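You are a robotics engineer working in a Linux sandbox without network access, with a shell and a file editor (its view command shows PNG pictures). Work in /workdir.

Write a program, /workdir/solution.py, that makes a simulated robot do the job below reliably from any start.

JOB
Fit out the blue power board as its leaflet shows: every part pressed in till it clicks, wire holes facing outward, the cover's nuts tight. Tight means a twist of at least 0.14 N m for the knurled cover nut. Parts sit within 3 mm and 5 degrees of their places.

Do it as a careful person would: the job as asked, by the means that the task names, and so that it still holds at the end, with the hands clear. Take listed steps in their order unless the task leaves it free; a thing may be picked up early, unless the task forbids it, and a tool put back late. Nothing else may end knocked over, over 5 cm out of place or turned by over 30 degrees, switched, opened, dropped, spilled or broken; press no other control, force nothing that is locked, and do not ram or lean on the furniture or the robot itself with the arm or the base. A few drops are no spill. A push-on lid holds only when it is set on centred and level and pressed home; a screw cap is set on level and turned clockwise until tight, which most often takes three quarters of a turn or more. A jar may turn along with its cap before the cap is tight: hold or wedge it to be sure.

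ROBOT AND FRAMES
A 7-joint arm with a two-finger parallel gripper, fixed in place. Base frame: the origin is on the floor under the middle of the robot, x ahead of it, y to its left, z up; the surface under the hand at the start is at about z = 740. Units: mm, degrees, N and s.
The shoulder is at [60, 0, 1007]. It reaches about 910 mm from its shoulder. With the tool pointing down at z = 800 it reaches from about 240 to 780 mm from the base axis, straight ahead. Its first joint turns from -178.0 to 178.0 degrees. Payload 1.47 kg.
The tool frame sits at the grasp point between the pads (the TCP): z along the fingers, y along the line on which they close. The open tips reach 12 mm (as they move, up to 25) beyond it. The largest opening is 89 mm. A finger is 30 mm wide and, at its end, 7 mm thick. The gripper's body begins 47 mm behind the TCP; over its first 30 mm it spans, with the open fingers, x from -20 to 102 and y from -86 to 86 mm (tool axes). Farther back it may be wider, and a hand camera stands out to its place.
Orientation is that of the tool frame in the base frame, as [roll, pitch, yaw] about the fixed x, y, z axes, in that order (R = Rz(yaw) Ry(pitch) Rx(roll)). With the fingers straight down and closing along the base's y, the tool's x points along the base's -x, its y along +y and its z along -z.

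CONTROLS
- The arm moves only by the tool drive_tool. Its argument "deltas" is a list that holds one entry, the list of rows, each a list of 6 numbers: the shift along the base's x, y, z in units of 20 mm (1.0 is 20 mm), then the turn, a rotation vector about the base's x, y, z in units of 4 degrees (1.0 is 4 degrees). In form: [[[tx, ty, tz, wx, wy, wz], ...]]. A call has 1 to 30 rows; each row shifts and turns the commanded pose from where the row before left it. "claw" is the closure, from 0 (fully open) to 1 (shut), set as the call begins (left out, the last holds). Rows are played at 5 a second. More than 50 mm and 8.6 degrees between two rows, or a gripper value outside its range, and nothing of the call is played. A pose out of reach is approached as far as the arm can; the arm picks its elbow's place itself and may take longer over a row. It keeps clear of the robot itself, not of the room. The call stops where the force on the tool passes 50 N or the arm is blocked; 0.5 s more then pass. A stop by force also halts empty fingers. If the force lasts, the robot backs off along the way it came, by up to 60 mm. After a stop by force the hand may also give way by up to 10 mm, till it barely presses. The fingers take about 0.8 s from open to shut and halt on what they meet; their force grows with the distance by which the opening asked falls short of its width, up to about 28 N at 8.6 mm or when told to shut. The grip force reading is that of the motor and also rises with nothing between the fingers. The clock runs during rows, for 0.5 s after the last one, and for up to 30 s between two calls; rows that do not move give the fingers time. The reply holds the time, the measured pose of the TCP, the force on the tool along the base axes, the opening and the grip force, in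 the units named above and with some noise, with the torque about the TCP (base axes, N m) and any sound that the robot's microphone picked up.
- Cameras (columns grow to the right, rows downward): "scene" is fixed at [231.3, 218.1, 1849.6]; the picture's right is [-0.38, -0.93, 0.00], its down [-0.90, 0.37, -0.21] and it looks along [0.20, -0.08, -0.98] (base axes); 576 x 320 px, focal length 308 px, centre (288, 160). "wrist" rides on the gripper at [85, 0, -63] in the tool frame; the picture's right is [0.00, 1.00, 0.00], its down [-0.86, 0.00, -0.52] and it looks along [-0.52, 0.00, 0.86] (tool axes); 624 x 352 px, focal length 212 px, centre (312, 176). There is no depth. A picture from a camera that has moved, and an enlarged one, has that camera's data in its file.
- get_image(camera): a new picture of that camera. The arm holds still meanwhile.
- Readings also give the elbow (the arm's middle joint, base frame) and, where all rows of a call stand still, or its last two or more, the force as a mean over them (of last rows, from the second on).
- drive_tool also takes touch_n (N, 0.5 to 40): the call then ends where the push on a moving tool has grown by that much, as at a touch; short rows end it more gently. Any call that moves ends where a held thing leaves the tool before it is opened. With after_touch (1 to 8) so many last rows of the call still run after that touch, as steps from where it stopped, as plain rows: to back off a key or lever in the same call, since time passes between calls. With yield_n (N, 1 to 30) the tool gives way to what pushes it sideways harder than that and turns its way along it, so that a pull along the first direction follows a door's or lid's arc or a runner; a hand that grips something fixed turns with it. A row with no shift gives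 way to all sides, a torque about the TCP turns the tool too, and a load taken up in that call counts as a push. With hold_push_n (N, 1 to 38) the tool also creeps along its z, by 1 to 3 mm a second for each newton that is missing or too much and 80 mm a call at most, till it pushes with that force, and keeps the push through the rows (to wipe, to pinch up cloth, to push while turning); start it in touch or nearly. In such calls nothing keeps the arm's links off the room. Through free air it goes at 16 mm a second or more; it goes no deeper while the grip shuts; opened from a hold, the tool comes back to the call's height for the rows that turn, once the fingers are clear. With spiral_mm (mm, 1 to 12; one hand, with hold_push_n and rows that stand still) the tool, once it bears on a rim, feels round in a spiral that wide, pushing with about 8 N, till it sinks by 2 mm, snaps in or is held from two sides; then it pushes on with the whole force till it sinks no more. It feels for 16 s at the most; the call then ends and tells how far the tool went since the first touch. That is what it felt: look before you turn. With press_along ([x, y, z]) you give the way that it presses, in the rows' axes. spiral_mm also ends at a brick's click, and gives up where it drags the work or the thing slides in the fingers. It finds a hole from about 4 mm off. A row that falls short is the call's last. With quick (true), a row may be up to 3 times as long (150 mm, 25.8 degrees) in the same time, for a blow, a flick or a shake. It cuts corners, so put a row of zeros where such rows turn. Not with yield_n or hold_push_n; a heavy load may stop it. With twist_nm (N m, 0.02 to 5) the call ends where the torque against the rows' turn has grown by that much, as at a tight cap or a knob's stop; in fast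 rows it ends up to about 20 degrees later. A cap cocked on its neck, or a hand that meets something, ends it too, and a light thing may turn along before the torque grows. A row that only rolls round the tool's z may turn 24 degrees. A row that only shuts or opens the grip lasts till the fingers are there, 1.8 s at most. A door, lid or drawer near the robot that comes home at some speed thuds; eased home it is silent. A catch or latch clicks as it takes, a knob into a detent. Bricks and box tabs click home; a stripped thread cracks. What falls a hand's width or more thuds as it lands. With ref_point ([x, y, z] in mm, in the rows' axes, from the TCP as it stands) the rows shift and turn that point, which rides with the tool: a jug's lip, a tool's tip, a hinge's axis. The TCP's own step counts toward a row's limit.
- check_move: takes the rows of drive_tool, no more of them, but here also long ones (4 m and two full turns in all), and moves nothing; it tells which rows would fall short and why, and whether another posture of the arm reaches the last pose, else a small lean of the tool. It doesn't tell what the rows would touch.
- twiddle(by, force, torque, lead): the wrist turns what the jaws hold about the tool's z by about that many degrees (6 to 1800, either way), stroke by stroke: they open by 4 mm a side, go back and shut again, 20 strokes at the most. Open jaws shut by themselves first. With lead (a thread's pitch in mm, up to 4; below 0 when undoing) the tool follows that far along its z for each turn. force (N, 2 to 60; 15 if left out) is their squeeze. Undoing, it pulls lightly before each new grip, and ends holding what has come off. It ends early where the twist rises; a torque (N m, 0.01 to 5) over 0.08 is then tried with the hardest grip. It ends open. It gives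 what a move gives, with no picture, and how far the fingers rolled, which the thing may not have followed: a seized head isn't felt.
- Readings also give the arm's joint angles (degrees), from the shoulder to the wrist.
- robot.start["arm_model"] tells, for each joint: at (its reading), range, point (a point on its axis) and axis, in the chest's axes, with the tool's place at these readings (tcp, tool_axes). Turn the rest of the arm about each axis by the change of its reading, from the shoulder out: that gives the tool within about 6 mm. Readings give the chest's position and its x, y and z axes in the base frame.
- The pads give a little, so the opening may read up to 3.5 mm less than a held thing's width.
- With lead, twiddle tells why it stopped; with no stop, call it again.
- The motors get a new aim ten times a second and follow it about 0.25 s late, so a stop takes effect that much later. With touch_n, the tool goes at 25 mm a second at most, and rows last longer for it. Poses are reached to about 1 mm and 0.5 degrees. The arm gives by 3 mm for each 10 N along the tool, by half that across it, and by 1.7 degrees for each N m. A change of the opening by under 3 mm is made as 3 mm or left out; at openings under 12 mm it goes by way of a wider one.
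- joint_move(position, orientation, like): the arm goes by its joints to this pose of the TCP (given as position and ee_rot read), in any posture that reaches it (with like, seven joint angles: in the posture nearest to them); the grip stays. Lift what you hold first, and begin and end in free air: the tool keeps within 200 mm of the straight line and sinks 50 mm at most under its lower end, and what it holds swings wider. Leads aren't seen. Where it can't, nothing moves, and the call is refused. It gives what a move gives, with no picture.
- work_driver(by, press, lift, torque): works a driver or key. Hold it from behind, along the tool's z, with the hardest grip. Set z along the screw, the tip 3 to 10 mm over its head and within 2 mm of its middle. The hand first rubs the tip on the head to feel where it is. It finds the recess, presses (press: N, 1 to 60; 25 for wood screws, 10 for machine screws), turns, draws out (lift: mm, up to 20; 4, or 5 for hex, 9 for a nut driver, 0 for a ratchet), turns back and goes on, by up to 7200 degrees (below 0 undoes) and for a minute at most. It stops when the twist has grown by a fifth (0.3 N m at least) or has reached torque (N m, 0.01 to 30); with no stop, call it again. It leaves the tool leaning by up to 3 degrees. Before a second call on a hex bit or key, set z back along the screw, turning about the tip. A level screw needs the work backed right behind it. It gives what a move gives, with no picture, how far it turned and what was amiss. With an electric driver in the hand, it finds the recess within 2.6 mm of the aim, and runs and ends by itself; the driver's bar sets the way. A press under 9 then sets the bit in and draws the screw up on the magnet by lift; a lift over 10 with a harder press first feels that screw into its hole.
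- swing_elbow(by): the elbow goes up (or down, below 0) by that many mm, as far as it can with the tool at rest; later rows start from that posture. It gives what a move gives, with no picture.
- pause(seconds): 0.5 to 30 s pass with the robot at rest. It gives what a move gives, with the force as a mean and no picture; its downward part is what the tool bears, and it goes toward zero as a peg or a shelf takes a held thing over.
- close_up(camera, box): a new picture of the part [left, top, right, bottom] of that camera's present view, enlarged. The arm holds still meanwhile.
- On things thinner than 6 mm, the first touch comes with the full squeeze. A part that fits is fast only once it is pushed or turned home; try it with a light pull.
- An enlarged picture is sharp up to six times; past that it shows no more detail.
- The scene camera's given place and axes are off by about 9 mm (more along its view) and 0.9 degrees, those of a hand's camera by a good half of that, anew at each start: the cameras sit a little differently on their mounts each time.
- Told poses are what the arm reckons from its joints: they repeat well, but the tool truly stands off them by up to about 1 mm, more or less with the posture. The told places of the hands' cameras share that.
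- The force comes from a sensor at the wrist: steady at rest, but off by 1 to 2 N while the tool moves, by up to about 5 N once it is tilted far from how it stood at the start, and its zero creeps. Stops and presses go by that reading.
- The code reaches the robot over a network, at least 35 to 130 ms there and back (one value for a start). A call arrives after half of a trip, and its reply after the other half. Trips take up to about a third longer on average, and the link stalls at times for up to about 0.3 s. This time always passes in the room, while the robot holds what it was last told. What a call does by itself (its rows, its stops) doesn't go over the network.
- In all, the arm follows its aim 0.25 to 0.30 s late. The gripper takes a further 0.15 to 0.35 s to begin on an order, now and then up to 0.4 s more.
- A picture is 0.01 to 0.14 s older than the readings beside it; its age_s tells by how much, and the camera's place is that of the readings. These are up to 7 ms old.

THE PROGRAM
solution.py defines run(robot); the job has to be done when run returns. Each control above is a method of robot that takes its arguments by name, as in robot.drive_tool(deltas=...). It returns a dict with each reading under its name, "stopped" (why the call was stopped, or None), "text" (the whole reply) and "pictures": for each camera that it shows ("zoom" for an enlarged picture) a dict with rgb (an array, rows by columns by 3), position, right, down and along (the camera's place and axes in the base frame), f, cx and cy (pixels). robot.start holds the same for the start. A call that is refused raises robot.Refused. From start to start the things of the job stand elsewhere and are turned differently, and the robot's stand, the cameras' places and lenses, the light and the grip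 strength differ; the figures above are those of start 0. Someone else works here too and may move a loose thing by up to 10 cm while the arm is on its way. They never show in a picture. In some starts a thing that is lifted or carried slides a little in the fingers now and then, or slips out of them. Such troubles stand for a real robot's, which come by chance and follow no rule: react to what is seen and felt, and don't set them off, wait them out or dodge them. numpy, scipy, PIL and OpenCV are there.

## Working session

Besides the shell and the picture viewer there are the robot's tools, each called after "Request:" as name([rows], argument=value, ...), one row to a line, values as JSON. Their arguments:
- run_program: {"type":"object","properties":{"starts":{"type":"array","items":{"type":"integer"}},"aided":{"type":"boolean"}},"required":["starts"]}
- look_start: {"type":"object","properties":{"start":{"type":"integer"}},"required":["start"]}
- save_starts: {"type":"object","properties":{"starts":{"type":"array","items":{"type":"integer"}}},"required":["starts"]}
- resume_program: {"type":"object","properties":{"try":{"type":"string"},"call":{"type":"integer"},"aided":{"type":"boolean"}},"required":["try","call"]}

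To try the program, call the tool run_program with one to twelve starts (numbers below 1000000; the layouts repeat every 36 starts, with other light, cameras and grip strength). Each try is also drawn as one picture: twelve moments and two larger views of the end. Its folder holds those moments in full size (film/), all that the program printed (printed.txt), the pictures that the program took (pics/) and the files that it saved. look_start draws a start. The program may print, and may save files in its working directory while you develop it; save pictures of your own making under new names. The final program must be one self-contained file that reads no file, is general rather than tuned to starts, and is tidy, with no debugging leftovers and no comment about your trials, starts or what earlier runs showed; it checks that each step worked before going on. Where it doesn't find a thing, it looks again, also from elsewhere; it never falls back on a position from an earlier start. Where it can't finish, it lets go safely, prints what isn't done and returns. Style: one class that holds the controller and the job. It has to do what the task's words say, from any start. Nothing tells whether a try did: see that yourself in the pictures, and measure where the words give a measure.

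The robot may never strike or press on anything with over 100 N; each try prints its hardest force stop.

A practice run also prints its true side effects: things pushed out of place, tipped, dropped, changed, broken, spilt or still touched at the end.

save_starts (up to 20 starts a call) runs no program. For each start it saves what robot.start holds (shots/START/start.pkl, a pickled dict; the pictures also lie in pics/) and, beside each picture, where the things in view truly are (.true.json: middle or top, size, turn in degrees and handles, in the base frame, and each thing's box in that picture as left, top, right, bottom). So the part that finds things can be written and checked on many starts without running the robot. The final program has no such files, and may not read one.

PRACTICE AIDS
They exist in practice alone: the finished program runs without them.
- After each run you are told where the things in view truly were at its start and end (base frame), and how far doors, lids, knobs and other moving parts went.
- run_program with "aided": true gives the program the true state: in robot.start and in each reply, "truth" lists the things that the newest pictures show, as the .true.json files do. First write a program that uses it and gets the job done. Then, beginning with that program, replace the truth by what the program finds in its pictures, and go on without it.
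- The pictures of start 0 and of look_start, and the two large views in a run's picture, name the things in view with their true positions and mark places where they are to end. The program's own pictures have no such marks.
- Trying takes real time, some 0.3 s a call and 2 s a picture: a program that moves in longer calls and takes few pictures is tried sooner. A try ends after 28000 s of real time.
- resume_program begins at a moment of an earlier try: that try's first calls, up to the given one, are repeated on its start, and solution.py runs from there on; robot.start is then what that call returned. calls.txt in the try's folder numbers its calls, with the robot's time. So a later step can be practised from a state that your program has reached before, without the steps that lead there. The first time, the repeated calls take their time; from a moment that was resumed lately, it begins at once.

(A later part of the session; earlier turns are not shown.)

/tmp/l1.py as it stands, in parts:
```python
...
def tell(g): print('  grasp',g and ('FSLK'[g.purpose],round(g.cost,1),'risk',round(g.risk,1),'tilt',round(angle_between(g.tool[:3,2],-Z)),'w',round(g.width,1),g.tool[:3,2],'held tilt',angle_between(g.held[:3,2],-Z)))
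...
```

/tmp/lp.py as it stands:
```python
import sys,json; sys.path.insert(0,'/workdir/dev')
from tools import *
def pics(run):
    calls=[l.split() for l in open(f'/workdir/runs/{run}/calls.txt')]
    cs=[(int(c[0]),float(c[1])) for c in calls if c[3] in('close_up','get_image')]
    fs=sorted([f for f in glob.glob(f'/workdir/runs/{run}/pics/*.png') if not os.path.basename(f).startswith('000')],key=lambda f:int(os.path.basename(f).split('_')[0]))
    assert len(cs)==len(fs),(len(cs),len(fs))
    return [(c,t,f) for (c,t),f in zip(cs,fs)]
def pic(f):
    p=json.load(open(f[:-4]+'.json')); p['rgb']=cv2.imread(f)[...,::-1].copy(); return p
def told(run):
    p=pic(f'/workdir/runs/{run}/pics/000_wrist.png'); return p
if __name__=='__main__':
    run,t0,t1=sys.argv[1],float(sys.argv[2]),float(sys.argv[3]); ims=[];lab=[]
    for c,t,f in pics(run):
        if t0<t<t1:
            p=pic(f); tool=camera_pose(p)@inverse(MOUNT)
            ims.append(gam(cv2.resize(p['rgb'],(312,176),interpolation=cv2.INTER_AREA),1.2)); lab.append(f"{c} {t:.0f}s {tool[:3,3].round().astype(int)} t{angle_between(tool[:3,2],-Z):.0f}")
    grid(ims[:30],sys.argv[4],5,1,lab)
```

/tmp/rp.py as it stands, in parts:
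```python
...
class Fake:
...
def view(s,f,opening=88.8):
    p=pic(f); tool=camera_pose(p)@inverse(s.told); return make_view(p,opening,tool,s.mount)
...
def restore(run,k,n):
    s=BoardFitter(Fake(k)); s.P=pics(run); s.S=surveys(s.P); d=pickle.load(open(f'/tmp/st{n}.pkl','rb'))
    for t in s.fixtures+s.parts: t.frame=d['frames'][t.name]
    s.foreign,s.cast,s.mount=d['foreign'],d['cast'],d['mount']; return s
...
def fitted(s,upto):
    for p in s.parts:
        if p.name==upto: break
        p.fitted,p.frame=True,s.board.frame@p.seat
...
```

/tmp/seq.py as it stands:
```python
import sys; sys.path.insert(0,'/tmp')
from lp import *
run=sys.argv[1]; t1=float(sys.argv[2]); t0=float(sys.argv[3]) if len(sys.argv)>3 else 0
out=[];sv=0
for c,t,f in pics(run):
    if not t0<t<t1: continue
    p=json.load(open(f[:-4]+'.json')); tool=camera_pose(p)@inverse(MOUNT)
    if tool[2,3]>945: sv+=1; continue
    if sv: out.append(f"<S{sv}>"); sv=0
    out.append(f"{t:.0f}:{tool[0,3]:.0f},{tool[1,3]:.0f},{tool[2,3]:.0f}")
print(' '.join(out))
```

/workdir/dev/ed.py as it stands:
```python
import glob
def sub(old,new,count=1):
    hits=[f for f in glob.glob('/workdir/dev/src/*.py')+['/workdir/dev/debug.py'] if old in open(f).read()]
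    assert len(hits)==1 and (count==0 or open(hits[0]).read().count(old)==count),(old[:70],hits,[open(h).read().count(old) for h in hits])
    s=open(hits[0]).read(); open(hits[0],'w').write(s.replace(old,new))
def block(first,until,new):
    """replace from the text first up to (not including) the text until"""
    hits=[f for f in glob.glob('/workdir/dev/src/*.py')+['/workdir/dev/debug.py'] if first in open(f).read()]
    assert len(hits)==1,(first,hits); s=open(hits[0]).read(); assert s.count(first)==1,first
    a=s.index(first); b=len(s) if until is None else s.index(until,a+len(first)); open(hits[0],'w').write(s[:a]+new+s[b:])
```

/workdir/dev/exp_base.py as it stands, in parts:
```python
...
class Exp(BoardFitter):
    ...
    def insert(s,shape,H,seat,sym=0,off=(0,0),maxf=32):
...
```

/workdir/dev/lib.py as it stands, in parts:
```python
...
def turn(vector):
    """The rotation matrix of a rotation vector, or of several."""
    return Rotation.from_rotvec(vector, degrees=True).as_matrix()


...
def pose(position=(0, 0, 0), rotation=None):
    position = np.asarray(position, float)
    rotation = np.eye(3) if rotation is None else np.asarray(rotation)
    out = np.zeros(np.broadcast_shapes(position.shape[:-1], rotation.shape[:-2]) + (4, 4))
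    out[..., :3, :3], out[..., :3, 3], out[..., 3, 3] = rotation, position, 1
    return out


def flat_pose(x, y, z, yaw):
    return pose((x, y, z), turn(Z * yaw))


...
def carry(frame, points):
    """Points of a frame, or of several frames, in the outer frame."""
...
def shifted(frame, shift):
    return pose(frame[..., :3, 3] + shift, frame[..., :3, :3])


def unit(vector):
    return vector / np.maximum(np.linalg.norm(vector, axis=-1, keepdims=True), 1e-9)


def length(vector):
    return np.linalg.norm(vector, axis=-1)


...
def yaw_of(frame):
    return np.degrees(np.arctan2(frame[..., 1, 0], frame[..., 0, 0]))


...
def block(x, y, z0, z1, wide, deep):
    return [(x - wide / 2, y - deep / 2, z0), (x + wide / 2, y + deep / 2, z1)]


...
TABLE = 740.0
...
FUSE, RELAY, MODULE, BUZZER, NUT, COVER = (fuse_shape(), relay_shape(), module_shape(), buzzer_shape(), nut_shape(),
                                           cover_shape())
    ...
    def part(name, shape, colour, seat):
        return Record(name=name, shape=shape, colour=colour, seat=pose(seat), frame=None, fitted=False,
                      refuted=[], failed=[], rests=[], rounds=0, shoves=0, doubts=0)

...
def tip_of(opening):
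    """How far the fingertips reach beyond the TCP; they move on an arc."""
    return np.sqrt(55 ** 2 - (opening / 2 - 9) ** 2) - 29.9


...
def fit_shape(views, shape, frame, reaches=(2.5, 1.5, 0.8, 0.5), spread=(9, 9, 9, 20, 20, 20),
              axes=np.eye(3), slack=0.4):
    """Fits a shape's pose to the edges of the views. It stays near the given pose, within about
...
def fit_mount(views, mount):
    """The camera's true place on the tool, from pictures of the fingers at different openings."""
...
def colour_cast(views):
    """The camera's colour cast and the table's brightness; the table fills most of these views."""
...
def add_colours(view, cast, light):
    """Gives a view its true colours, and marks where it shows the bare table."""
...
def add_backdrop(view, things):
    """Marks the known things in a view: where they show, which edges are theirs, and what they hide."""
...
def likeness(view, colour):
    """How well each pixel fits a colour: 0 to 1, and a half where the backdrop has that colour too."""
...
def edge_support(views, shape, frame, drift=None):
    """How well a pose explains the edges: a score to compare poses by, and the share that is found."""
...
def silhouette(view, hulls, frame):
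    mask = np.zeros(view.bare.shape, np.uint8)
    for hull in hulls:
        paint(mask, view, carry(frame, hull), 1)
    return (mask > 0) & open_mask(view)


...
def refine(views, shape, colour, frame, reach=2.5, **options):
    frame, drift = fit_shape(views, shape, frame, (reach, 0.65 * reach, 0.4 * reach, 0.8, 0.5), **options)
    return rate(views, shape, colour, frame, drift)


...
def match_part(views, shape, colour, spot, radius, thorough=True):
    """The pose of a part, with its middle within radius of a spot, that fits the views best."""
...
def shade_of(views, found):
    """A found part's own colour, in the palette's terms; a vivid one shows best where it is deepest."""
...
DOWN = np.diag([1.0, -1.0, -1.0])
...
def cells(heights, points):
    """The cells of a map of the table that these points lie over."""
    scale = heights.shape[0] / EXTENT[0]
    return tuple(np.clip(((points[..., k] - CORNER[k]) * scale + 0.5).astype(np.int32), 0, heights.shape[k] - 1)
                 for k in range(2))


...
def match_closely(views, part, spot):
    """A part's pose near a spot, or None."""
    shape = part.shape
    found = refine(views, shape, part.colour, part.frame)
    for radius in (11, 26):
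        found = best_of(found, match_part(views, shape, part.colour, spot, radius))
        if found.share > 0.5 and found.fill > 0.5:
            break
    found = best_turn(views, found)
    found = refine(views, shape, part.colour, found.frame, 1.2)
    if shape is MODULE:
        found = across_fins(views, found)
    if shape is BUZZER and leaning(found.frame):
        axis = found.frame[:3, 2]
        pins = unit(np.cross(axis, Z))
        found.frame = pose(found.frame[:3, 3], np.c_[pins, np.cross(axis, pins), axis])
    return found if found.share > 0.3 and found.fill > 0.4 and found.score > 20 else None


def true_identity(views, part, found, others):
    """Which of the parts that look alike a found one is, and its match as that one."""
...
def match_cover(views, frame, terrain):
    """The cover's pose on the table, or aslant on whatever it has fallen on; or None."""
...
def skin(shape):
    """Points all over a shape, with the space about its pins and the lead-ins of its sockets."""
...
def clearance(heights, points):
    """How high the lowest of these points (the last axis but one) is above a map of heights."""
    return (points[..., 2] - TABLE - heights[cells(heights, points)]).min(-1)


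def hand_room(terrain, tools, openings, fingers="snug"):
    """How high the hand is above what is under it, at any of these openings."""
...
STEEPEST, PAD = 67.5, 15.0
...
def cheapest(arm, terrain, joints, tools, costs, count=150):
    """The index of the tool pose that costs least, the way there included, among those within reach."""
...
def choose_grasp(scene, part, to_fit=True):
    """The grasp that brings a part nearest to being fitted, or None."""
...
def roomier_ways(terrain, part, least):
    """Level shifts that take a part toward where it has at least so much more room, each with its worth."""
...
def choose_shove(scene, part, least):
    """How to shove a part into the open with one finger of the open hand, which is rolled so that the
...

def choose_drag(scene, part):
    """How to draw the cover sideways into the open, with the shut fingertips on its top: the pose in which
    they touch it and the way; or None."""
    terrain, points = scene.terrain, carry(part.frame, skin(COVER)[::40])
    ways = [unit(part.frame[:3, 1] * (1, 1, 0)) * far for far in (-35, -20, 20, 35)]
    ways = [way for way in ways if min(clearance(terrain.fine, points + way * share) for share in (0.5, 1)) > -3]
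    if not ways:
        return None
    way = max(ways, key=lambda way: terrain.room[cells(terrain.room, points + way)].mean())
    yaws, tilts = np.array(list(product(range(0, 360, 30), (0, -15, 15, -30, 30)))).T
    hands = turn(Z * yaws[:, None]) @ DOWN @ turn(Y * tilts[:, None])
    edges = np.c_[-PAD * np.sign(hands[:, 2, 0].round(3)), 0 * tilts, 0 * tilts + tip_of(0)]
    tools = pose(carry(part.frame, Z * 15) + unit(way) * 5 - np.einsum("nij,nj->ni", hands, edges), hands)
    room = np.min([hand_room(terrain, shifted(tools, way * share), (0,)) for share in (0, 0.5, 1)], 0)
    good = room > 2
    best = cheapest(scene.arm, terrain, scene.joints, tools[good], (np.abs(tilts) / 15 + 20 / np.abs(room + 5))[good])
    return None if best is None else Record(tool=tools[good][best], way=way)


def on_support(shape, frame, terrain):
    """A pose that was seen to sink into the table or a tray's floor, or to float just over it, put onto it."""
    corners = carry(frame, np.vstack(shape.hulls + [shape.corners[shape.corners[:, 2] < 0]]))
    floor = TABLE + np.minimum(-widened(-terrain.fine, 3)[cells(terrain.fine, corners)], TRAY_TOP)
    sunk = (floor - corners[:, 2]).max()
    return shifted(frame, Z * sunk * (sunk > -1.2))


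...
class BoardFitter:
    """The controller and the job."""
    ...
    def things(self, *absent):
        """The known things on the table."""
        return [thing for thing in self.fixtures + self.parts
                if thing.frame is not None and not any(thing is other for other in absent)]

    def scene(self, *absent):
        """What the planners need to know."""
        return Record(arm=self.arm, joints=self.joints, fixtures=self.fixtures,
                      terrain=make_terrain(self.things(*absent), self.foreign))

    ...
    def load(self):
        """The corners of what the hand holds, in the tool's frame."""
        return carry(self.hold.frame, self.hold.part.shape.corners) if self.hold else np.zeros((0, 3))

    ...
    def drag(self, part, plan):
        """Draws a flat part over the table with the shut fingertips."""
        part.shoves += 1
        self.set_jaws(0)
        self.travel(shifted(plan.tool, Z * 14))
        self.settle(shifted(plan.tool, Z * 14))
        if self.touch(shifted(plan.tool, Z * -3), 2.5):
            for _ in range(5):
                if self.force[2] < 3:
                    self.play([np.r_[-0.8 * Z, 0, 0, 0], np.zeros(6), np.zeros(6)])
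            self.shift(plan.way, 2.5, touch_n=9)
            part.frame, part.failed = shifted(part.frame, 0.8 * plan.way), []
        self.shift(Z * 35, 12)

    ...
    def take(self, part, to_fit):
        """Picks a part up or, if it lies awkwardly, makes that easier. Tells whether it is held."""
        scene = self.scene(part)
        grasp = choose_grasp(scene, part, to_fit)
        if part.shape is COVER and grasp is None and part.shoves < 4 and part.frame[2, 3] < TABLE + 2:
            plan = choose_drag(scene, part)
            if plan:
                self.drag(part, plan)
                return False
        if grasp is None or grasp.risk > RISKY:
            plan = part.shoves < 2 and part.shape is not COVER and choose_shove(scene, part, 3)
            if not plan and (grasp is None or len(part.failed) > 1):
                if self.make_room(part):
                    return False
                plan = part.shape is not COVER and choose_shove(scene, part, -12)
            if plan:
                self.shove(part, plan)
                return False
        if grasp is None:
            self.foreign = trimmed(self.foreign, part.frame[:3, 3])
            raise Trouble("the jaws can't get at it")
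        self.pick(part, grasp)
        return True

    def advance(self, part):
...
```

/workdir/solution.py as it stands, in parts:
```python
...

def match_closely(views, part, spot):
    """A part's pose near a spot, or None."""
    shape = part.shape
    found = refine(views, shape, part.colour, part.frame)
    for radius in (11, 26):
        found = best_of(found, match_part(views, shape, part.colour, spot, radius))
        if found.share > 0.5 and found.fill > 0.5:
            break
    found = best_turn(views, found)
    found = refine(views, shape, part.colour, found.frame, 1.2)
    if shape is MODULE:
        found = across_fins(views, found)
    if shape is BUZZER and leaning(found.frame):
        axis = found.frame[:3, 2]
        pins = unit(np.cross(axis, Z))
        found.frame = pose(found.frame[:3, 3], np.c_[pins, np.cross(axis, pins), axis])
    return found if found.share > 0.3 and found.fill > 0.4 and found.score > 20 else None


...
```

```bash
cd /workdir/dev; export OMP_NUM_THREADS=1 OPENBLAS_NUM_THREADS=1; (python3 /tmp/lp.py 034_start196 1205 1470 /tmp/b196.png; python3 /tmp/seq.py 034_start196 3200 1480 > /tmp/s196) & python3 - <<'E'
from ed import *
sub('''    return found if found.share > 0.3 and found.fill > 0.4 and found.score > 20 else None''',
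'''    least_fill = 0.2 if found.share > 0.6 else 0.4  # glare can wash the colour out, but not the edges
    return found if found.share > 0.3 and found.fill > least_fill and found.score > 20 else None''')
block('def choose_drag(','def on_support(','''def dragging_pose(scene, spot, way, least):
    """The pose in which the shut fingertips touch a spot from above and have room to go a way; or None."""
    terrain = scene.terrain
    yaws, tilts = np.array(list(product(range(0, 360, 30), (0, -15, 15, -30, 30)))).T
    hands = turn(Z * yaws[:, None]) @ DOWN @ turn(Y * tilts[:, None])
    edges = np.c_[-PAD * np.sign(hands[:, 2, 0].round(3)), 0 * tilts, 0 * tilts + tip_of(0)]
    tools = pose(spot - np.einsum("nij,nj->ni", hands, edges), hands)
    room = np.min([hand_room(terrain, shifted(tools, way * share), (0,)) for share in (0, 0.25, 0.5, 0.75, 1)], 0)
    good = room > least
    best = cheapest(scene.arm, terrain, scene.joints, tools[good], (np.abs(tilts) / 15 + 20 / np.abs(room + 5))[good])
    return None if best is None else tools[good][best]


def choose_drag(scene, part):
    """How to draw a part sideways into the open, with the shut fingertips on its top: the pose in which
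    they touch it and the way; or None."""
    terrain, points = scene.terrain, carry(part.frame, skin(part.shape))
    if part.shape is COVER:
        ways = [unit(part.frame[:3, 1] * (1, 1, 0)) * far for far in (-35, -20, 20, 35)]
        ways = [way for way in ways
                if min(clearance(terrain.fine, points[::40] + way * share) for share in (0.5, 1)) > -3]
        ways = sorted(ways, key=lambda way: -terrain.room[cells(terrain.room, points[::40] + way)].mean())[:1]
        top, leads, least = carry(part.frame, Z * 15), (5,), 2
    else:
        ways = [way for _, way in sorted(roomier_ways(terrain, part, 1), key=lambda pair: -pair[0])]
        top, leads, least = carry(part.frame, part.shape.body.mean(0)), (0, 3, 5), 0.5
        top[2] = points[length(points[:, :2] - top[:2]) < 6, 2].max()
    for way, lead in product(ways, leads):
        tool = dragging_pose(scene, top + unit(way) * lead, way, least)
        if tool is not None:
            return Record(tool=tool, way=way)
    return None


''')
sub('''        if grasp is None:
            self.foreign = trimmed''','''        if grasp is None:
            plan = part.shape is not COVER and choose_drag(scene, part)
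            if plan:
                self.drag(part, plan)
                return False
            self.foreign = trimmed''')
sub('"""Draws a flat part over the table with the shut fingertips."""','"""Draws a part over what it lies on, with the shut fingertips on its top."""')
E
python3 build.py final; cat lib.py | head -0; ls -la lib.py ../solution.py; cat build.py | head -30
cat > /tmp/c2.py <<'E'
import sys; sys.path.insert(0,'/tmp')
from l1 import *
s=restore('034_start213',213,213); p=part(s,'blue fuse')
for r in range(4):
    t=time.time(); sc=s.scene(p); g=choose_grasp(sc,p); tell(g)
    if g: break
    sh=choose_shove(sc,p,-12); d=choose_drag(sc,p); print('shove',sh and sh.way,'drag',d and (d.way,d.tool[:3,3],d.tool[:3,2]),time.time()-t)
    if not(sh or d): break
    p.frame=shifted(p.frame,(sh or d).way*(1 if sh else .8))
E
timeout 60 python3 /tmp/c2.py; wait; cat /tmp/s196
```

```text
-rw-r--r-- 1 agent agent 140932 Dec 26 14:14 ../solution.py
-rw-r--r-- 1 agent agent 140932 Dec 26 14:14 lib.py
import glob,sys
src=''.join(open(f).read() for f in sorted(glob.glob('/workdir/dev/src/*.py')))
open('/workdir/dev/lib.py','w').write(src)
extra=''.join(open(f).read() for f in sys.argv[1:] if f!='final')
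if len(sys.argv)>1: open('/workdir/solution.py','w').write(src+extra)
  grasp None
shove None drag (array([ 8.49, -8.49,  0.  ]), array([ 521.22, -245.25,  779.13]), array([ 0.13, -0.22, -0.97])) 7.014257192611694
  grasp None
shove [ -0. -70.   0.] drag (array([ -0., -70.,   0.]), array([ 523.91, -244.95,  776.07]), array([ 0.,  0., -1.])) 5.350588321685791
  grasp ('L', np.float64(45.1), 'risk', np.float64(12.0), 'tilt', 0, 'w', np.float64(19.0), array([-0., -0., -1.]), 'held tilt', np.float64(88.25452095369276))
1489:317,369,810 1502:316,369,815 1505:550,203,872 1509:551,200,828 1530:555,203,822 1545:551,203,822 1558:547,200,823 1570:549,199,822 1582:547,202,823 1594:551,203,823 1604:545,200,822 1632:317,368,790 1650:585,120,924 1652:454,102,906 1656:474,-49,875 1664:419,319,794 1666:312,352,843 1669:354,402,836 1699:317,367,809 1711:317,367,815 1715:548,201,872 1718:548,199,828 1742:553,201,822 1760:547,197,823 1777:550,201,821 1795:547,200,821 1809:549,199,821 1822:545,198,821 1837:551,203,823 1864:318,367,789 1882:512,58,923 1885:466,220,875 1887:633,149,908 1891:344,385,839 1892:277,356,836 1895:280,332,836 1924:317,366,810 1933:316,366,815 1937:547,202,872 1940:549,199,828 1962:551,202,823 1980:547,202,822 1995:548,201,822 2009:547,202,822 2022:546,199,822 2036:543,201,822 2054:552,200,822 2081:315,369,790 2099:525,167,910 2101:638,76,915 2104:476,-49,874 2110:419,317,792 2114:311,352,842 2116:353,402,836 2146:316,368,809 2158:316,368,815 2162:547,202,871 2165:549,198,827 2188:552,202,821 2206:548,199,821 2221:549,202,821 2234:547,201,821 2247:550,199,821 2258:547,197,821 2270:551,204,820 2293:317,367,789 2312:511,58,923 2315:467,220,874 2317:633,150,907 2320:343,385,838 2322:276,356,835 2324:280,332,836 2353:316,367,810 2365:317,366,815 2368:549,201,872 2371:548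,201,829 2393:552,202,823 2406:545,205,825 2418:547,202,825 2430:548,204,824 2443:544,202,825 2453:544,206,824 2467:548,201,825 2492:318,371,793 2508:586,118,924 2510:454,101,905 2513:475,-48,874 2519:420,317,791 2522:312,352,840 2525:354,403,834 2552:319,371,809 2564:319,372,815 2568:548,201,872 2572:550,199,828 2587:549,200,824 2602:549,198,822 2616:549,205,823 2630:548,203,822 2644:552,201,822 2655:550,199,822 2670:550,206,822 <S21> 2748:524,168,909 2750:638,75,915 2752:475,-48,874 2757:258,-241,844 2762:174,-304,795 2769:357,-324,798 2781:274,-251,812 2793:273,-250,818 2806:347,-320,797 2823:714,-184,836 2827:729,-180,837 2832:689,-133,820 2844:757,-195,811 2854:755,-195,814 <S21> 2911:690,-93,794 2915:682,-185,829 2918:689,-107,821 2936:759,-180,811 2949:757,-180,815 2954:548,27,872 2957:549,27,828 3165:550,26,844
```

View /tmp/b196.png

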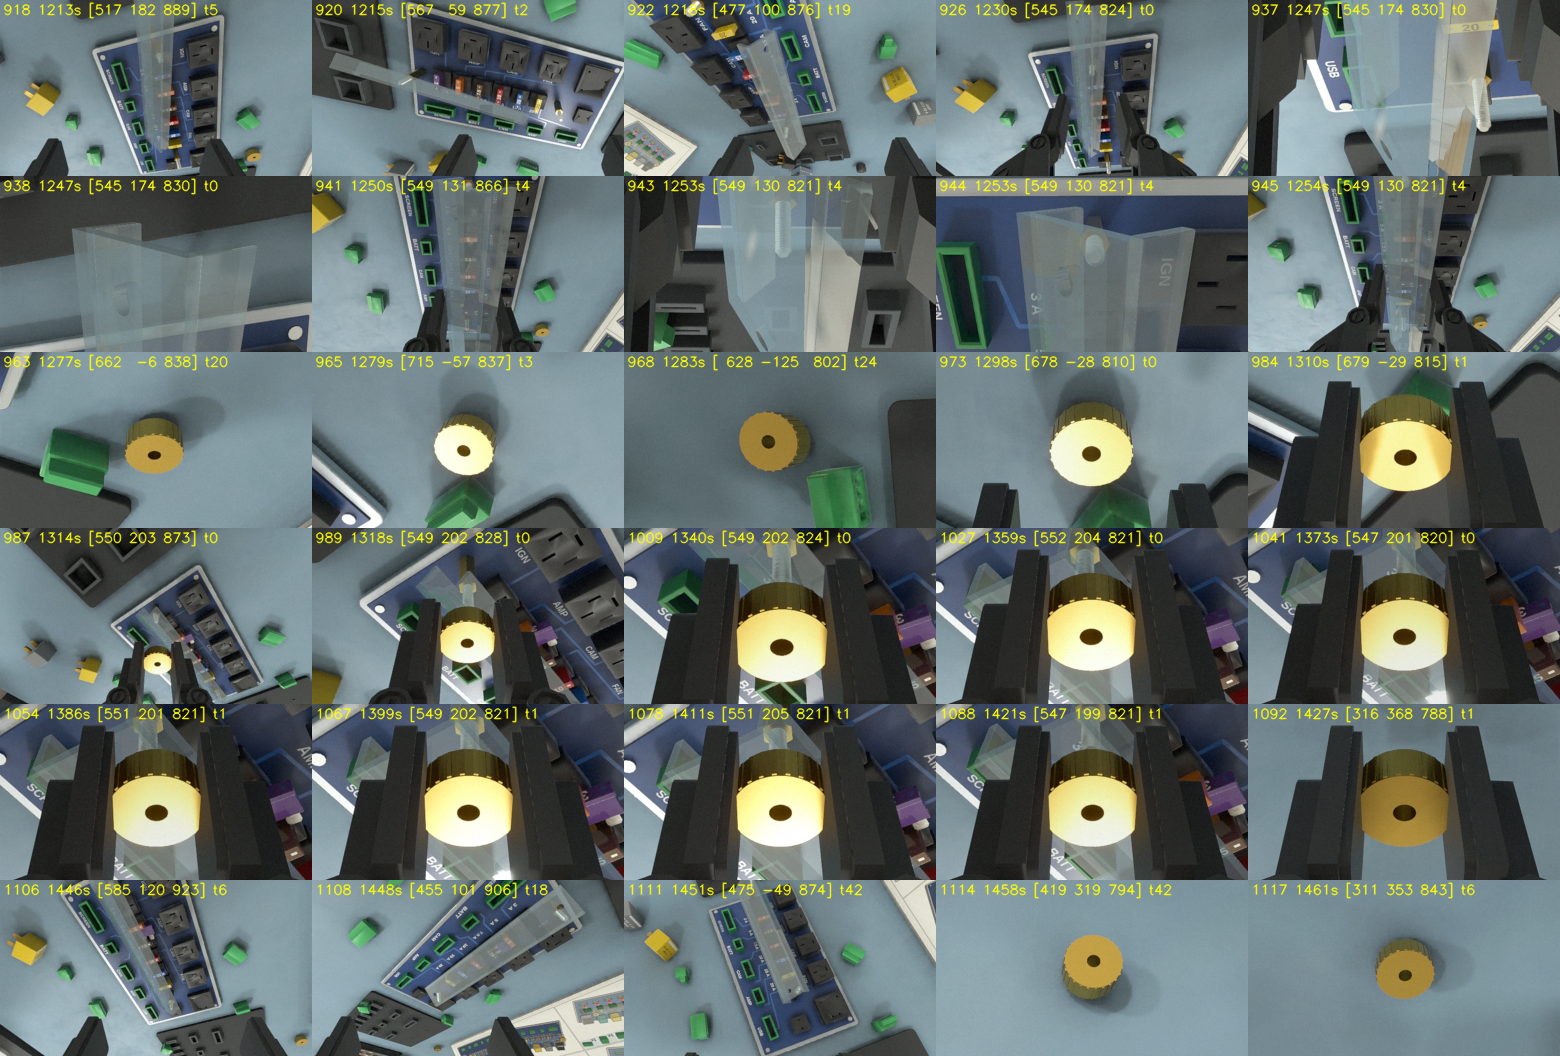

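```bash
cd /workdir; export OMP_NUM_THREADS=1 OPENBLAS_NUM_THREADS=1; sed -n '/^def match_cover/,/^def match_board/p;/^def cover_shape/,/^def job_parts/p;/^def likely_shifts/,/^def fit_fixture/p' solution.py; python3 /tmp/lp.py 034_start196 1010 1073 /tmp/c196.png
```

```text
def cover_shape():
    rim = outline([(-97, -17, 15), (97, -17, 15), (97, 17, 15), (-97, 17, 15)], Z, 3, PIN)
    holes = [circle(x, 0, 15, 3, 1) for x in (-87, 87)]
    shape = part_shape([], [rim] + holes, 3, [block(0, 0, 0, 15, 194, 34)], block(0, 0, 0, 15, 194, 34), alike=180)
    shape.kind[:] = MARK
    return shape


BOARD = board_shape()
SMALL_TRAY = tray_shape((170, 216), [(-60 + 24 * k, -82, 13.6, 1.7, 15.8) for k in range(6)]
                        + [(x, y, POCKET_TOP, 2.7 + 5.08 * poles, 7.8) for poles, (x, y) in POCKETS.items()],
                        [(-30, 72), (30, 72)])
RELAY_TRAY = tray_shape((152, 200), [(x, y, 18, 22.6, 24.5) for x in (-38, 38) for y in (-70, -5)]
                        + [(-38, 62.5, 13.5, 28, 28), (38, 62.5, 13.5, 15.8, 3.6)])
FUSE, RELAY, MODULE, BUZZER, NUT, COVER = (fuse_shape(), relay_shape(), module_shape(), buzzer_shape(), nut_shape(),
                                           cover_shape())
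TERMINALS = {poles: terminal_shape(poles) for poles in TERMINAL_SOCKETS}


def job_parts():
def likely_shifts(views, shape, frame, radius, count):
    """Tries all level shifts of a pose up to radius, and returns the poses that meet the most edges."""
    line = np.linspace(-radius, radius, 29)
    shifts, total = np.stack(np.meshgrid(line, line, [0.0], indexing="ij"), -1).reshape(-1, 3), 0
    for view in views:
        index, points, _ = seen_edges(shape, carry(inverse(frame), view.camera[:3, 3]))
        points = carry(frame, points)
        good = np.flatnonzero(in_sight(view, points))
        good = good[::len(good) // 400 + 1]
        pixels, depth = project(view, points[good] + shifts[:, None])
        ahead = points[good] + shape.tangent[index[good]] @ frame[:3, :3].T
        way = unit(project(view, ahead)[0] - project(view, points[good])[0])
        ridge, direction = ridges(view)
        blur = max(0.7, 0.5 * (line[1] - line[0]) * view.f / np.median(depth)) if len(good) else 1
        field = np.dstack([ridge * np.cos(direction), ridge * np.sin(direction)])
        field = sample(cv2.GaussianBlur(field, (0, 0), blur), pixels)
        total = total + np.sum(field * np.c_[way[:, 1] ** 2 - way[:, 0] ** 2, -2 * way[:, 0] * way[:, 1]], (1, 2))
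    total = total.reshape(len(line), -1)
    tops = np.where(total >= ndimage.maximum_filter(total, 3), total, -np.inf).ravel()
    return shifted(frame, shifts[np.argsort(-tops)[:count]])


def fit_fixture(views, shape, frame, radius=14, spread=FLAT):
def match_cover(views, frame, terrain):
    """The cover's pose on the table, or aslant on whatever it has fallen on; or None."""
    frame = flat_pose(*carry(frame, COVER.middle)[:2], TABLE, yaw_of(frame))
    fits = [fit_shape(views, COVER, frame @ flat_pose(x, y, 0, yaw), (4, 3, 2, 1.2, 0.8), (5, 5, 0.3, 0.2, 0.2, 5))
            for x, y, yaw in ((0, 0, 0), (4, 0, 0), (-4, 0, 0), (0, 3, 0), (0, -3, 0), (0, 0, 3), (0, 0, -3))]
    fits += [fit_shape(views, COVER, start, (2.5, 2, 1.2, 0.8), (5, 5, 0.3, 0.2, 0.2, 5)) for yaw in range(-6, 7, 3)
             for start in likely_shifts(views, COVER, frame @ flat_pose(0, 0, 0, yaw), 16, 2)]
    if clearance(terrain.fine, carry(frame, skin(COVER) * (0.94, 0.75, 0))) < -3:
        fits += [fit_shape(views, COVER, frame @ pose((0, y, z), turn((roll, pitch, 0))), (3, 2, 1.2, 0.8),
                           (4, 4, 4, 8, 4, 3), frame[:3, :3])
                 for y, z, roll, pitch in product((-3, 3), (5, 12, 19, 26), (-18, 0, 18), range(-10, 11, 5))]
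    frame, drift = max(fits, key=lambda fit: edge_support(views, COVER, *fit)[0])
    share = edge_support(views, COVER, frame, drift)[1]
    return Record(frame=frame, share=share) if share > 0.15 else None


def last_change(view, part):
    """The level shift and turn of a part that a view from the grasp's posture shows; None if it is gone."""
    shape, middle = part.shape, carry(part.frame, part.shape.middle)
    frame, _ = fit_shape([view], shape, part.frame, (2.5, 1.6, 1, 0.7, 0.5), (1.5, 1.5, 0.3, 0.7, 0.7, 2))
    if shape is COVER:
        return np.eye(4) if edge_support([view], shape, frame)[1] > 0.1 else None
    found = rate([view], shape, part.colour, frame, np.zeros((1, 3)))
    way = (carry(frame, shape.middle) - middle) * (1, 1, 0)
    if found.share < (0.45 if 0 < found.fill < 0.35 else 0.2) or length(way) > 3.5:
        return None
    spin = turn(Z * turn_vector(frame[:3, :3] @ part.frame[:3, :3].T)[2] * (not shape.radial))
    return pose(middle + way - spin @ middle, spin)


def match_held(views, shape, held, downs):
    """A held part's pose in the tool's frame, and the share of its edges that show. If it was carried
    with these ways down, it may well have slid along them. It is taken to have slid otherwise, or to have
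    turned in the fingers, only where that explains the edges clearly better."""
    tool, pivot, fits, plain = views[0].tool, carry(held, shape.middle), [], 0
    ways = unit(np.array(downs or [-tool[2, :3]]) * (1, 0, 1))
    nudges = [0 * Z, 1.2 * Z, -2.5 * Z, -2.5 * X, 2.5 * X]
    slides = [way * far for way in ways for far in (2, 4, 6, 8.5)]
    tilts = [Y * tilt for tilt in ((0, -3, 3) if shape is COVER else (0, -5, 5, -11, 11, -22, 22))]
    skews = [unit(axis) * skew for axis in (X, Z, X + Z, X - Z) for skew in (-6, 6, -13, 13)]
    for spins, shifts in ((tilts, nudges + slides), (skews, nudges)):
        for spin, slide in product(spins, shifts):
            sway = 3 if spin[0] or spin[2] else 0.8
            spread = (0.7 + 2 * (shape is COVER), sway / 2, 0.7, sway, 3 if spin.any() else 0.4, sway)
            start = tool @ pose(pivot + slide, turn(spin)) @ pose(-pivot) @ held
            frame, _ = fit_shape(views, shape, start, (2, 1.4, 1, 0.7, 0.5, 0.4), spread, tool[:3, :3], 0.05)
            share, way = edge_support(views, shape, frame)[1], carry(inverse(tool) @ frame, shape.middle) - pivot
            astray = length(way - ways * np.maximum(0, ways @ way)[:, None]).min()
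            doubt = 0.012 * length(way) + (0.04 if downs else 0.008) * astray
            if spin.any():
                doubt += 0.02 if shape is COVER else 0.2 * plain + 0.003 * gap(frame, tool @ held)[1]
            else:
                plain = max(plain, share)
            fits.append((share - doubt, inverse(tool) @ frame, share))
        if shape is COVER or max(fit[0] for fit in fits) > 0.55:
            break
    return max(fits, key=lambda fit: fit[0])[1:]


def match_board(views, known):
```

Request:
save_starts(starts=[196])

```text
shots/196: start.pkl, pics/000_scene.true.json, pics/000_wrist.true.json
```

View /tmp/c196.png

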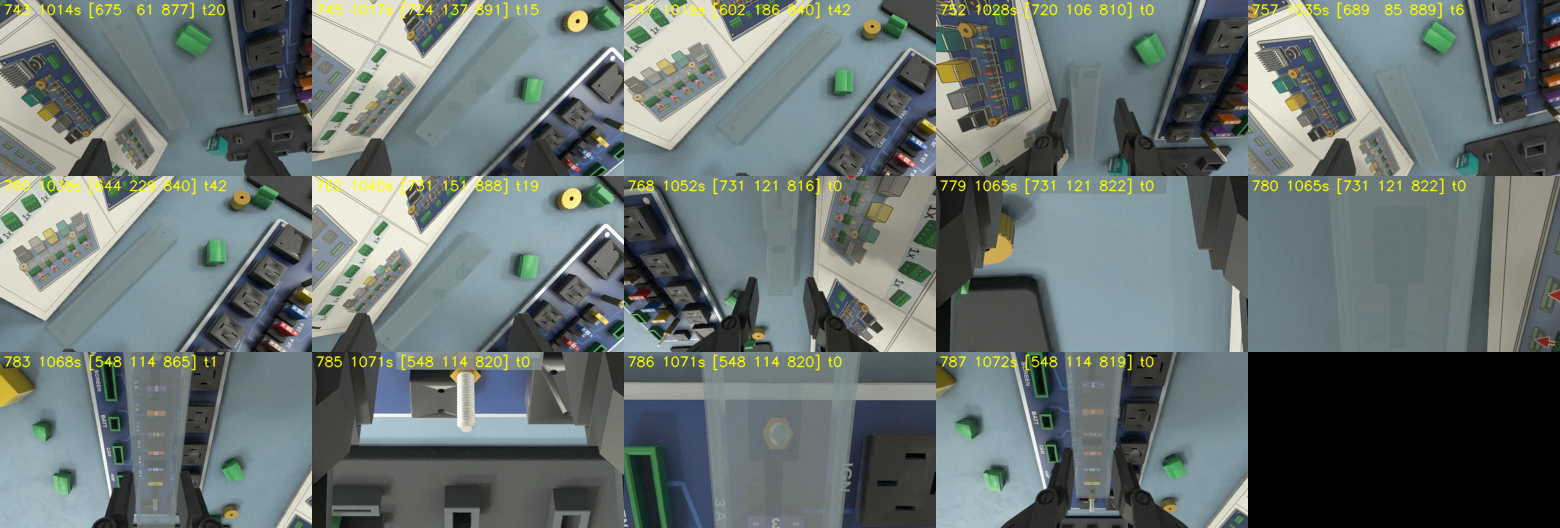

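```bash
cd /workdir/dev; export OMP_NUM_THREADS=1 OPENBLAS_NUM_THREADS=1; python3 - <<'E'
from ed import *
sub('''    frame, drift = max(fits, key=lambda fit: edge_support(views, COVER, *fit)[0])
    share = edge_support(views, COVER, frame, drift)[1]
''','''    near = max(fits, key=lambda fit: edge_support(views, COVER, *fit)[0])
    # Its long edges fit just as well when it has been moved along its length.
    far = max((fit_shape(views, COVER, near[0] @ flat_pose(x, 0, 0, 0), (3, 2, 1.2, 0.8), (5, 2, 0.3, 0.2, 0.2, 2))
               for x in range(-102, 103, 6) if abs(x) > 6), key=lambda fit: edge_support(views, COVER, *fit)[0])
    frame, drift = far if edge_support(views, COVER, *far)[0] > 1.1 * edge_support(views, COVER, *near)[0] else near
    share = edge_support(views, COVER, frame, drift)[1]
''')
E
python3 build.py final; sed -n '/^def edge_support/,/^def silhouette/p' lib.py
cat > /tmp/c3.py <<'E'
import sys; sys.path.insert(0,'/tmp')
from l1 import *
import lib
def setup(k):
    s=BoardFitter(Fake(196)); s.P=pics(f'034_start{k}')
    F=[json.load(open(f[:-4]+'.json')) for _,_,f in s.P[:27]]
    s.mount,s.mount_quality=fit_mount([view(s,s.P[i][2],o) for i,o in enumerate((16,50,88.8))],s.told)
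    if s.mount_quality<.92:
        m,q=fit_mount([view(s,s.P[24+i][2],o) for i,o in enumerate((16,50,88.8))],s.told)
        if q>s.mount_quality: s.mount=m
    s.cast=colour_cast([view(s,f) for _,_,f in s.P[3:24:3]]); return s
def test(s,V,x,y,yaw):
    V=[add_colours(v,*s.cast) for v in V]; t=time.time(); seen=[]
    es=lib.edge_support
    def spy(*a): r=es(*a); seen.append(r[0]); return r
    lib.edge_support=spy
    f=match_cover(V,flat_pose(x,y,TABLE,yaw),s.scene().terrain); lib.edge_support=es
    print('  ',(x,y),'->',f and (f.frame[:3,3],round(yaw_of(f.frame)),round(f.share,2)),'far/near',np.round(seen[-3:-1],1),'%.1fs'%(time.time()-t),flush=True)
if sys.argv[1]=='a':
    s=setup(196)
    for calls in((743,745,747),(757,760,762)): test(s,[view(s,f) for c,t,f in s.P if c in calls],720,106,87)
for k,x,y,yaw in {'a':[(202,673,88,90),(181,673,-12,90)],'b':[(212,720,33,-101),(215,666,40,-89),(183,618,-42,-82),(207,673,-12,90)]}[sys.argv[1]]:
    s=setup(k); F=[(c,t,f,json.load(open(f[:-4]+'.json'))) for c,t,f in s.P]; got=[]
    for c,t,f,p in F:
        if t<400: continue
        d=np.array([x,y,747.])-p['position']; 
        u=np.array([d@p['right'],d@p['down']])/(d@p['along'])*p['f']+(p['cx'],p['cy'])
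        if 225<length(d)<330 and abs(u[0]-312)<40 and abs(u[1]-176)<60 and p['position'][2]<1055: got.append((t,f))
    print(k,[round(t) for t,f in got[:6]]); 
    if len(got)>=3: test(s,[view(s,f) for t,f in got[:3]],x,y,yaw)
E
(timeout 100 python3 /tmp/c3.py a > /tmp/oa 2>&1 &  timeout 100 python3 /tmp/c3.py b > /tmp/ob 2>&1; wait); cat /tmp/oa /tmp/ob
```

```text
def edge_support(views, shape, frame, drift=None):
    """How well a pose explains the edges: a score to compare poses by, and the share that is found."""
    score, hit, whole = 0.0, 0.0, 1e-6
    for k, view in enumerate(views):
        found = find_edges(view, shape, frame if drift is None else shifted(frame, drift[k]), 0.7)
        match = found.strength * np.exp(-(found.offset / np.maximum(0.45, 1.2 * found.pixel)) ** 2)
        worth = edge_worth(shape, found.index, found.contour)
        hit, whole = hit + worth @ match, whole + worth.sum()
        if view.screens:
            match = np.where(sample(view.explained, project(view, found.points)[0]), np.minimum(match, 0.45), match)
        score += worth @ (match - 0.3)
    return score / len(views), hit / whole


def silhouette(view, hulls, frame):
   (720, 106) -> (array([720.18, 108.23, 740.04]), 87, np.float64(0.35)) far/near [-7.  24.5] 1.1s
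   (720, 106) -> (array([734.4 , 169.46, 740.06]), 85, np.float64(0.36)) far/near [ 26.2 -39.1] 1.1s
202 [1158, 1160]
181 [1145, 1147, 1237, 1240, 1242]
   (673, -12) -> (array([673.49,  -8.64, 739.73]), 90, np.float64(0.2)) far/near [-64.4 -48.4] 1.0s
212 [1077, 1079]
215 [1273, 1275, 1278]
   (666, 40) -> (array([666.3 ,  39.22, 739.97]), -89, np.float64(0.55)) far/near [ 59.1 118.5] 1.1s
183 [836, 838, 840]
   (618, -42) -> (array([616.88, -42.8 , 739.58]), -82, np.float64(0.59)) far/near [101.  139.9] 1.0s
207 [1307, 1309, 1311]
   (673, -12) -> (array([671.68, -12.51, 740.08]), 90, np.float64(0.56)) far/near [ 69.6 122.3] 0.9s
```

```bash
cd /workdir/dev; export OMP_NUM_THREADS=1 OPENBLAS_NUM_THREADS=1; python3 - <<'E'
from ed import *
sub('''> 1.1 * edge_support(views, COVER, *near)[0] else near''','''> edge_support(views, COVER, *near)[0] + 15 else near''')
E
python3 build.py final; awk 'length>120' ../solution.py; sed -n '/^def true_identity/,/^def match_cover/p;/^def shade_of/,/^def hand_down/p' lib.py
cat > /tmp/c4.py <<'E'
import sys; sys.path.insert(0,'/tmp')
from l1 import *
s=restore('034_start200',200,200); p=part(s,'yellow fuse'); fitted(s,'yellow fuse')
cs=[c for c,t,f in s.P if 1255<t<1270]
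for calls in ((799,802,804),cs):
    V=[add_backdrop(add_colours(view(s,f),*s.cast),s.things(p)) for c,t,f in s.P if c in calls]
    p.frame=pose((557,-284,748)); f=match_closely(V,p,np.array([557,-284,748.])); print(f and (f.share,f.fill))
    if f:
        print(true_identity(V,p,f,[o for o in s.parts if not o.fitted])[0].name, true_identity(V,p,f,s.parts)[0].name)
        p.frame=on_support(p.shape,f.frame,s.scene(p).terrain)
sc=s.scene(p); tell(choose_grasp(sc,p))
E
timeout 60 python3 /tmp/c4.py
```

```text
def shade_of(views, found):
    """A found part's own colour, in the palette's terms; a vivid one shows best where it is deepest."""
    shades = []
    for view, shift in zip(views, found.drift):
        mask = silhouette(view, found.shape.hulls, shifted(found.frame, shift))
        if mask.sum() > 20:
            depth = length(view.chroma)
            mask &= depth >= np.percentile(depth[mask], 0 if tone_of(found.colour) == tone_of(None) else 55)
            brightness = np.log(np.median(view.colour[mask].max(1)) / view.light)
            shades.append(np.r_[np.median(view.chroma[mask], 0), brightness])
    return np.median(shades, 0) if shades else np.zeros(3)


def colour_gap(shade, colour):
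    """How far a shade is from a colour of the palette; brightness tells most about the greys."""
    wanted = np.array(PALETTE[colour])
    depth = wanted[:2] @ wanted[:2]
    paler = np.clip(shade[:2] @ wanted[:2] / max(depth, 0.01), 0.75, 1.25)
    brighter = shade[2] + 0.06 - wanted[2]
    return np.hypot(length(shade[:2] - paler * wanted[:2]), (0.25 if depth > 0.01 else 0.5) * brighter)


# ---------------------------------------------------------------- the arm's kinematics

DOWN = np.diag([1.0, -1.0, -1.0])


def hand_down(yaw):
def true_identity(views, part, found, others):
    """Which of the parts that look alike a found one is, and its match as that one."""
    best = part, found
    if any(part.shape is shape for shape in TERMINALS.values()):
        for other in others:
            more = (other.shape.body[1, 0] - part.shape.body[1, 0]) * (other.colour == part.colour)
            for way in (-1, 1) * bool(1 < abs(more) < 6):
                rival = refine(views, other.shape, other.colour, found.frame @ pose(X * way * more))
                if rival.score > best[1].score + 8:
                    best = other, rival
        return best
    shade = shade_of(views, found)
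    alike = [other for other in others if other.shape is part.shape]
    return min(alike, key=lambda other: colour_gap(shade, other.colour) - 0.15 * (other is part)), found


def match_cover(views, frame, terrain):
(np.float64(0.6910650595429704), np.float32(0.3903086))
yellow fuse brown fuse
None
  grasp ('F', np.float64(2.1), 'risk', np.float64(2.1), 'tilt', 0, 'w', np.float64(5.0), array([-0., -0., -1.]), 'held tilt', np.float64(0.0))
```

```bash
cd /workdir/dev; export OMP_NUM_THREADS=1 OPENBLAS_NUM_THREADS=1; cat > /tmp/c4.py <<'E'
import sys; sys.path.insert(0,'/tmp')
from l1 import *
s=restore('034_start200',200,200); p=part(s,'yellow fuse'); fitted(s,'yellow fuse')
for t0 in (1255,1373,1493):
    V=[add_backdrop(add_colours(view(s,f),*s.cast),s.things(p)) for c,t,f in s.P if t0<t<t0+15]
    f=match_part(V,p.shape,p.colour,np.array([557,-284,748.]),11); f=refine(V,p.shape,p.colour,f.frame,1.2); print(len(V),f.share,f.fill,f.score,carry(f.frame,p.shape.middle),shade_of(V,f))
    for v,d in zip(V,f.drift):
        b=silhouette(v,p.shape.hulls,shifted(f.frame,d)); print('   ',np.median(v.colour[b],0),np.median(v.chroma[b].astype(float),0),likeness(v,'yellow')[b].mean())
E
timeout 60 python3 /tmp/c4.py
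```

```text
3 0.7597563853840649 0.16512285 20.98620891515155 [ 557.06 -283.05  747.81] [-0.01 -0.35  0.28]
    [234.24 250.74 241.97] [-0.06 -0.03] 0.10671843
    [242.24 253.09 208.72] [-0.04 -0.16] 0.23226893
    [242.78 253.89 188.56] [-0.04 -0.28] 0.15638119
3 0.6529986531246486 0.16961086 8.580538748609678 [ 556.5  -282.84  748.14] [-0.02 -0.39  0.32]
    [242.57 253.62 251.49] [-0.04 -0.01] 0.060416844
    [242.34 253.16 200.35] [-0.04 -0.2 ] 0.24417716
    [242.73 253.88 177.66] [-0.04 -0.34] 0.20423853
3 0.7182653449594896 0.16945313 17.153516011934208 [ 557.03 -283.03  747.87] [-0.01 -0.37  0.33]
    [242.56 253.55 256.24] [-0.04  0.01] 0.09923053
    [242.19 253.02 206.52] [-0.04 -0.18] 0.2337972
    [242.87 254.01 183.31] [-0.04 -0.31] 0.17533165
```

```bash
cd /workdir/dev; export OMP_NUM_THREADS=1 OPENBLAS_NUM_THREADS=1; python3 - <<'E'
from ed import *
sub('''    least_fill = 0.2 if found.share > 0.6 else 0.4  # glare can wash the colour out, but not the edges
    return found if found.share > 0.3 and found.fill > least_fill and found.score > 20 else None''',
'''    plain = found.share > 0.3 and found.fill > 0.4 and found.score > 20
    return found if plain or (found.share > 0.6 and washed_out(views, found)) else None''')
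sub('''def match_closely(''','''def washed_out(views, found):
    """Whether glare has taken most of a found part's colour."""
    greens = np.concatenate([view.colour[..., 1][silhouette(view, found.shape.hulls, found.frame)] for view in views])
    return 0.1 < found.fill <= 0.4 and np.sum(greens > 245) > 0.4 * len(greens)


def match_closely(''')
sub('''        return best
    shade = shade_of(views, found)
''','''        return best
    if washed_out(views, found):
        return best
    shade = shade_of(views, found)
''')
E
python3 build.py final; awk 'length>120' ../solution.py
cat > /tmp/c4.py <<'E'
import sys; sys.path.insert(0,'/tmp')
from l1 import *
s=restore('034_start200',200,200); p=part(s,'yellow fuse'); fitted(s,'yellow fuse')
for t0 in (1135,1255,1373):
    V=[add_backdrop(add_colours(view(s,f),*s.cast),s.things(p)) for c,t,f in s.P if t0<t<t0+14]
    p.frame=pose((557,-284,748)); f=match_closely(V,p,np.array([557,-284,748.])); print(f and (f.share,f.fill,true_identity(V,p,f,s.parts)[0].name,carry(f.frame,p.shape.middle)))
E
timeout 40 python3 /tmp/c4.py; cp ../solution.py solution_035.py; rm -rf src_035; cp -r src src_035
cat > cut.py <<'E'


import time as _time
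_note = BoardFitter.note
def _cut(self, reply):
    if (reply["clock"] > 1450 or _time.time() > DEADLINE) and self.hold is None:
        print("cut at", reply["clock"], "fitted:", [p.name for p in self.parts if p.fitted])
        raise KeyError("partial check cut off")
    return _note(self, reply)
BoardFitter.note = _cut
_fit = BoardFitter.fit
def _timed(self, part):
    _fit(self, part)
    print(round(self.reply["clock"]), part.name, part.fitted, "rounds", part.rounds, "wall", round(DEADLINE - _time.time()))
BoardFitter.fit = _timed
_drag = BoardFitter.drag
def _dragged(self, part, plan):
    _drag(self, part, plan)
    print(round(self.reply["clock"]), "drag", part.name, plan.way.round())
BoardFitter.drag = _dragged
E
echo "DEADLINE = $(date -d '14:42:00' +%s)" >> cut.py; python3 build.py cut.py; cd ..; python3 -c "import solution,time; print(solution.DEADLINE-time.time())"
```

```text
(np.float64(0.6910650595429704), np.float32(0.3903086), 'yellow fuse', array([ 557.03, -283.41,  747.4 ]))
(np.float64(0.7597563853840649), np.float32(0.16512285), 'yellow fuse', array([ 557.06, -283.05,  747.81]))
(np.float64(0.6529986531246486), np.float32(0.16961086), 'yellow fuse', array([ 556.5 , -282.84,  748.14]))
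1487.8547043800354
```

```bash
cd /workdir/dev; sed -i 's/> 1450/> 1300/' cut.py; python3 build.py cut.py; tail -22 ../solution.py | head -8
```

```text
    BoardFitter(robot).fit_out()


import time as _time
_note = BoardFitter.note
def _cut(self, reply):
    if (reply["clock"] > 1300 or _time.time() > DEADLINE) and self.hold is None:
        print("cut at", reply["clock"], "fitted:", [p.name for p in self.parts if p.fitted])
```

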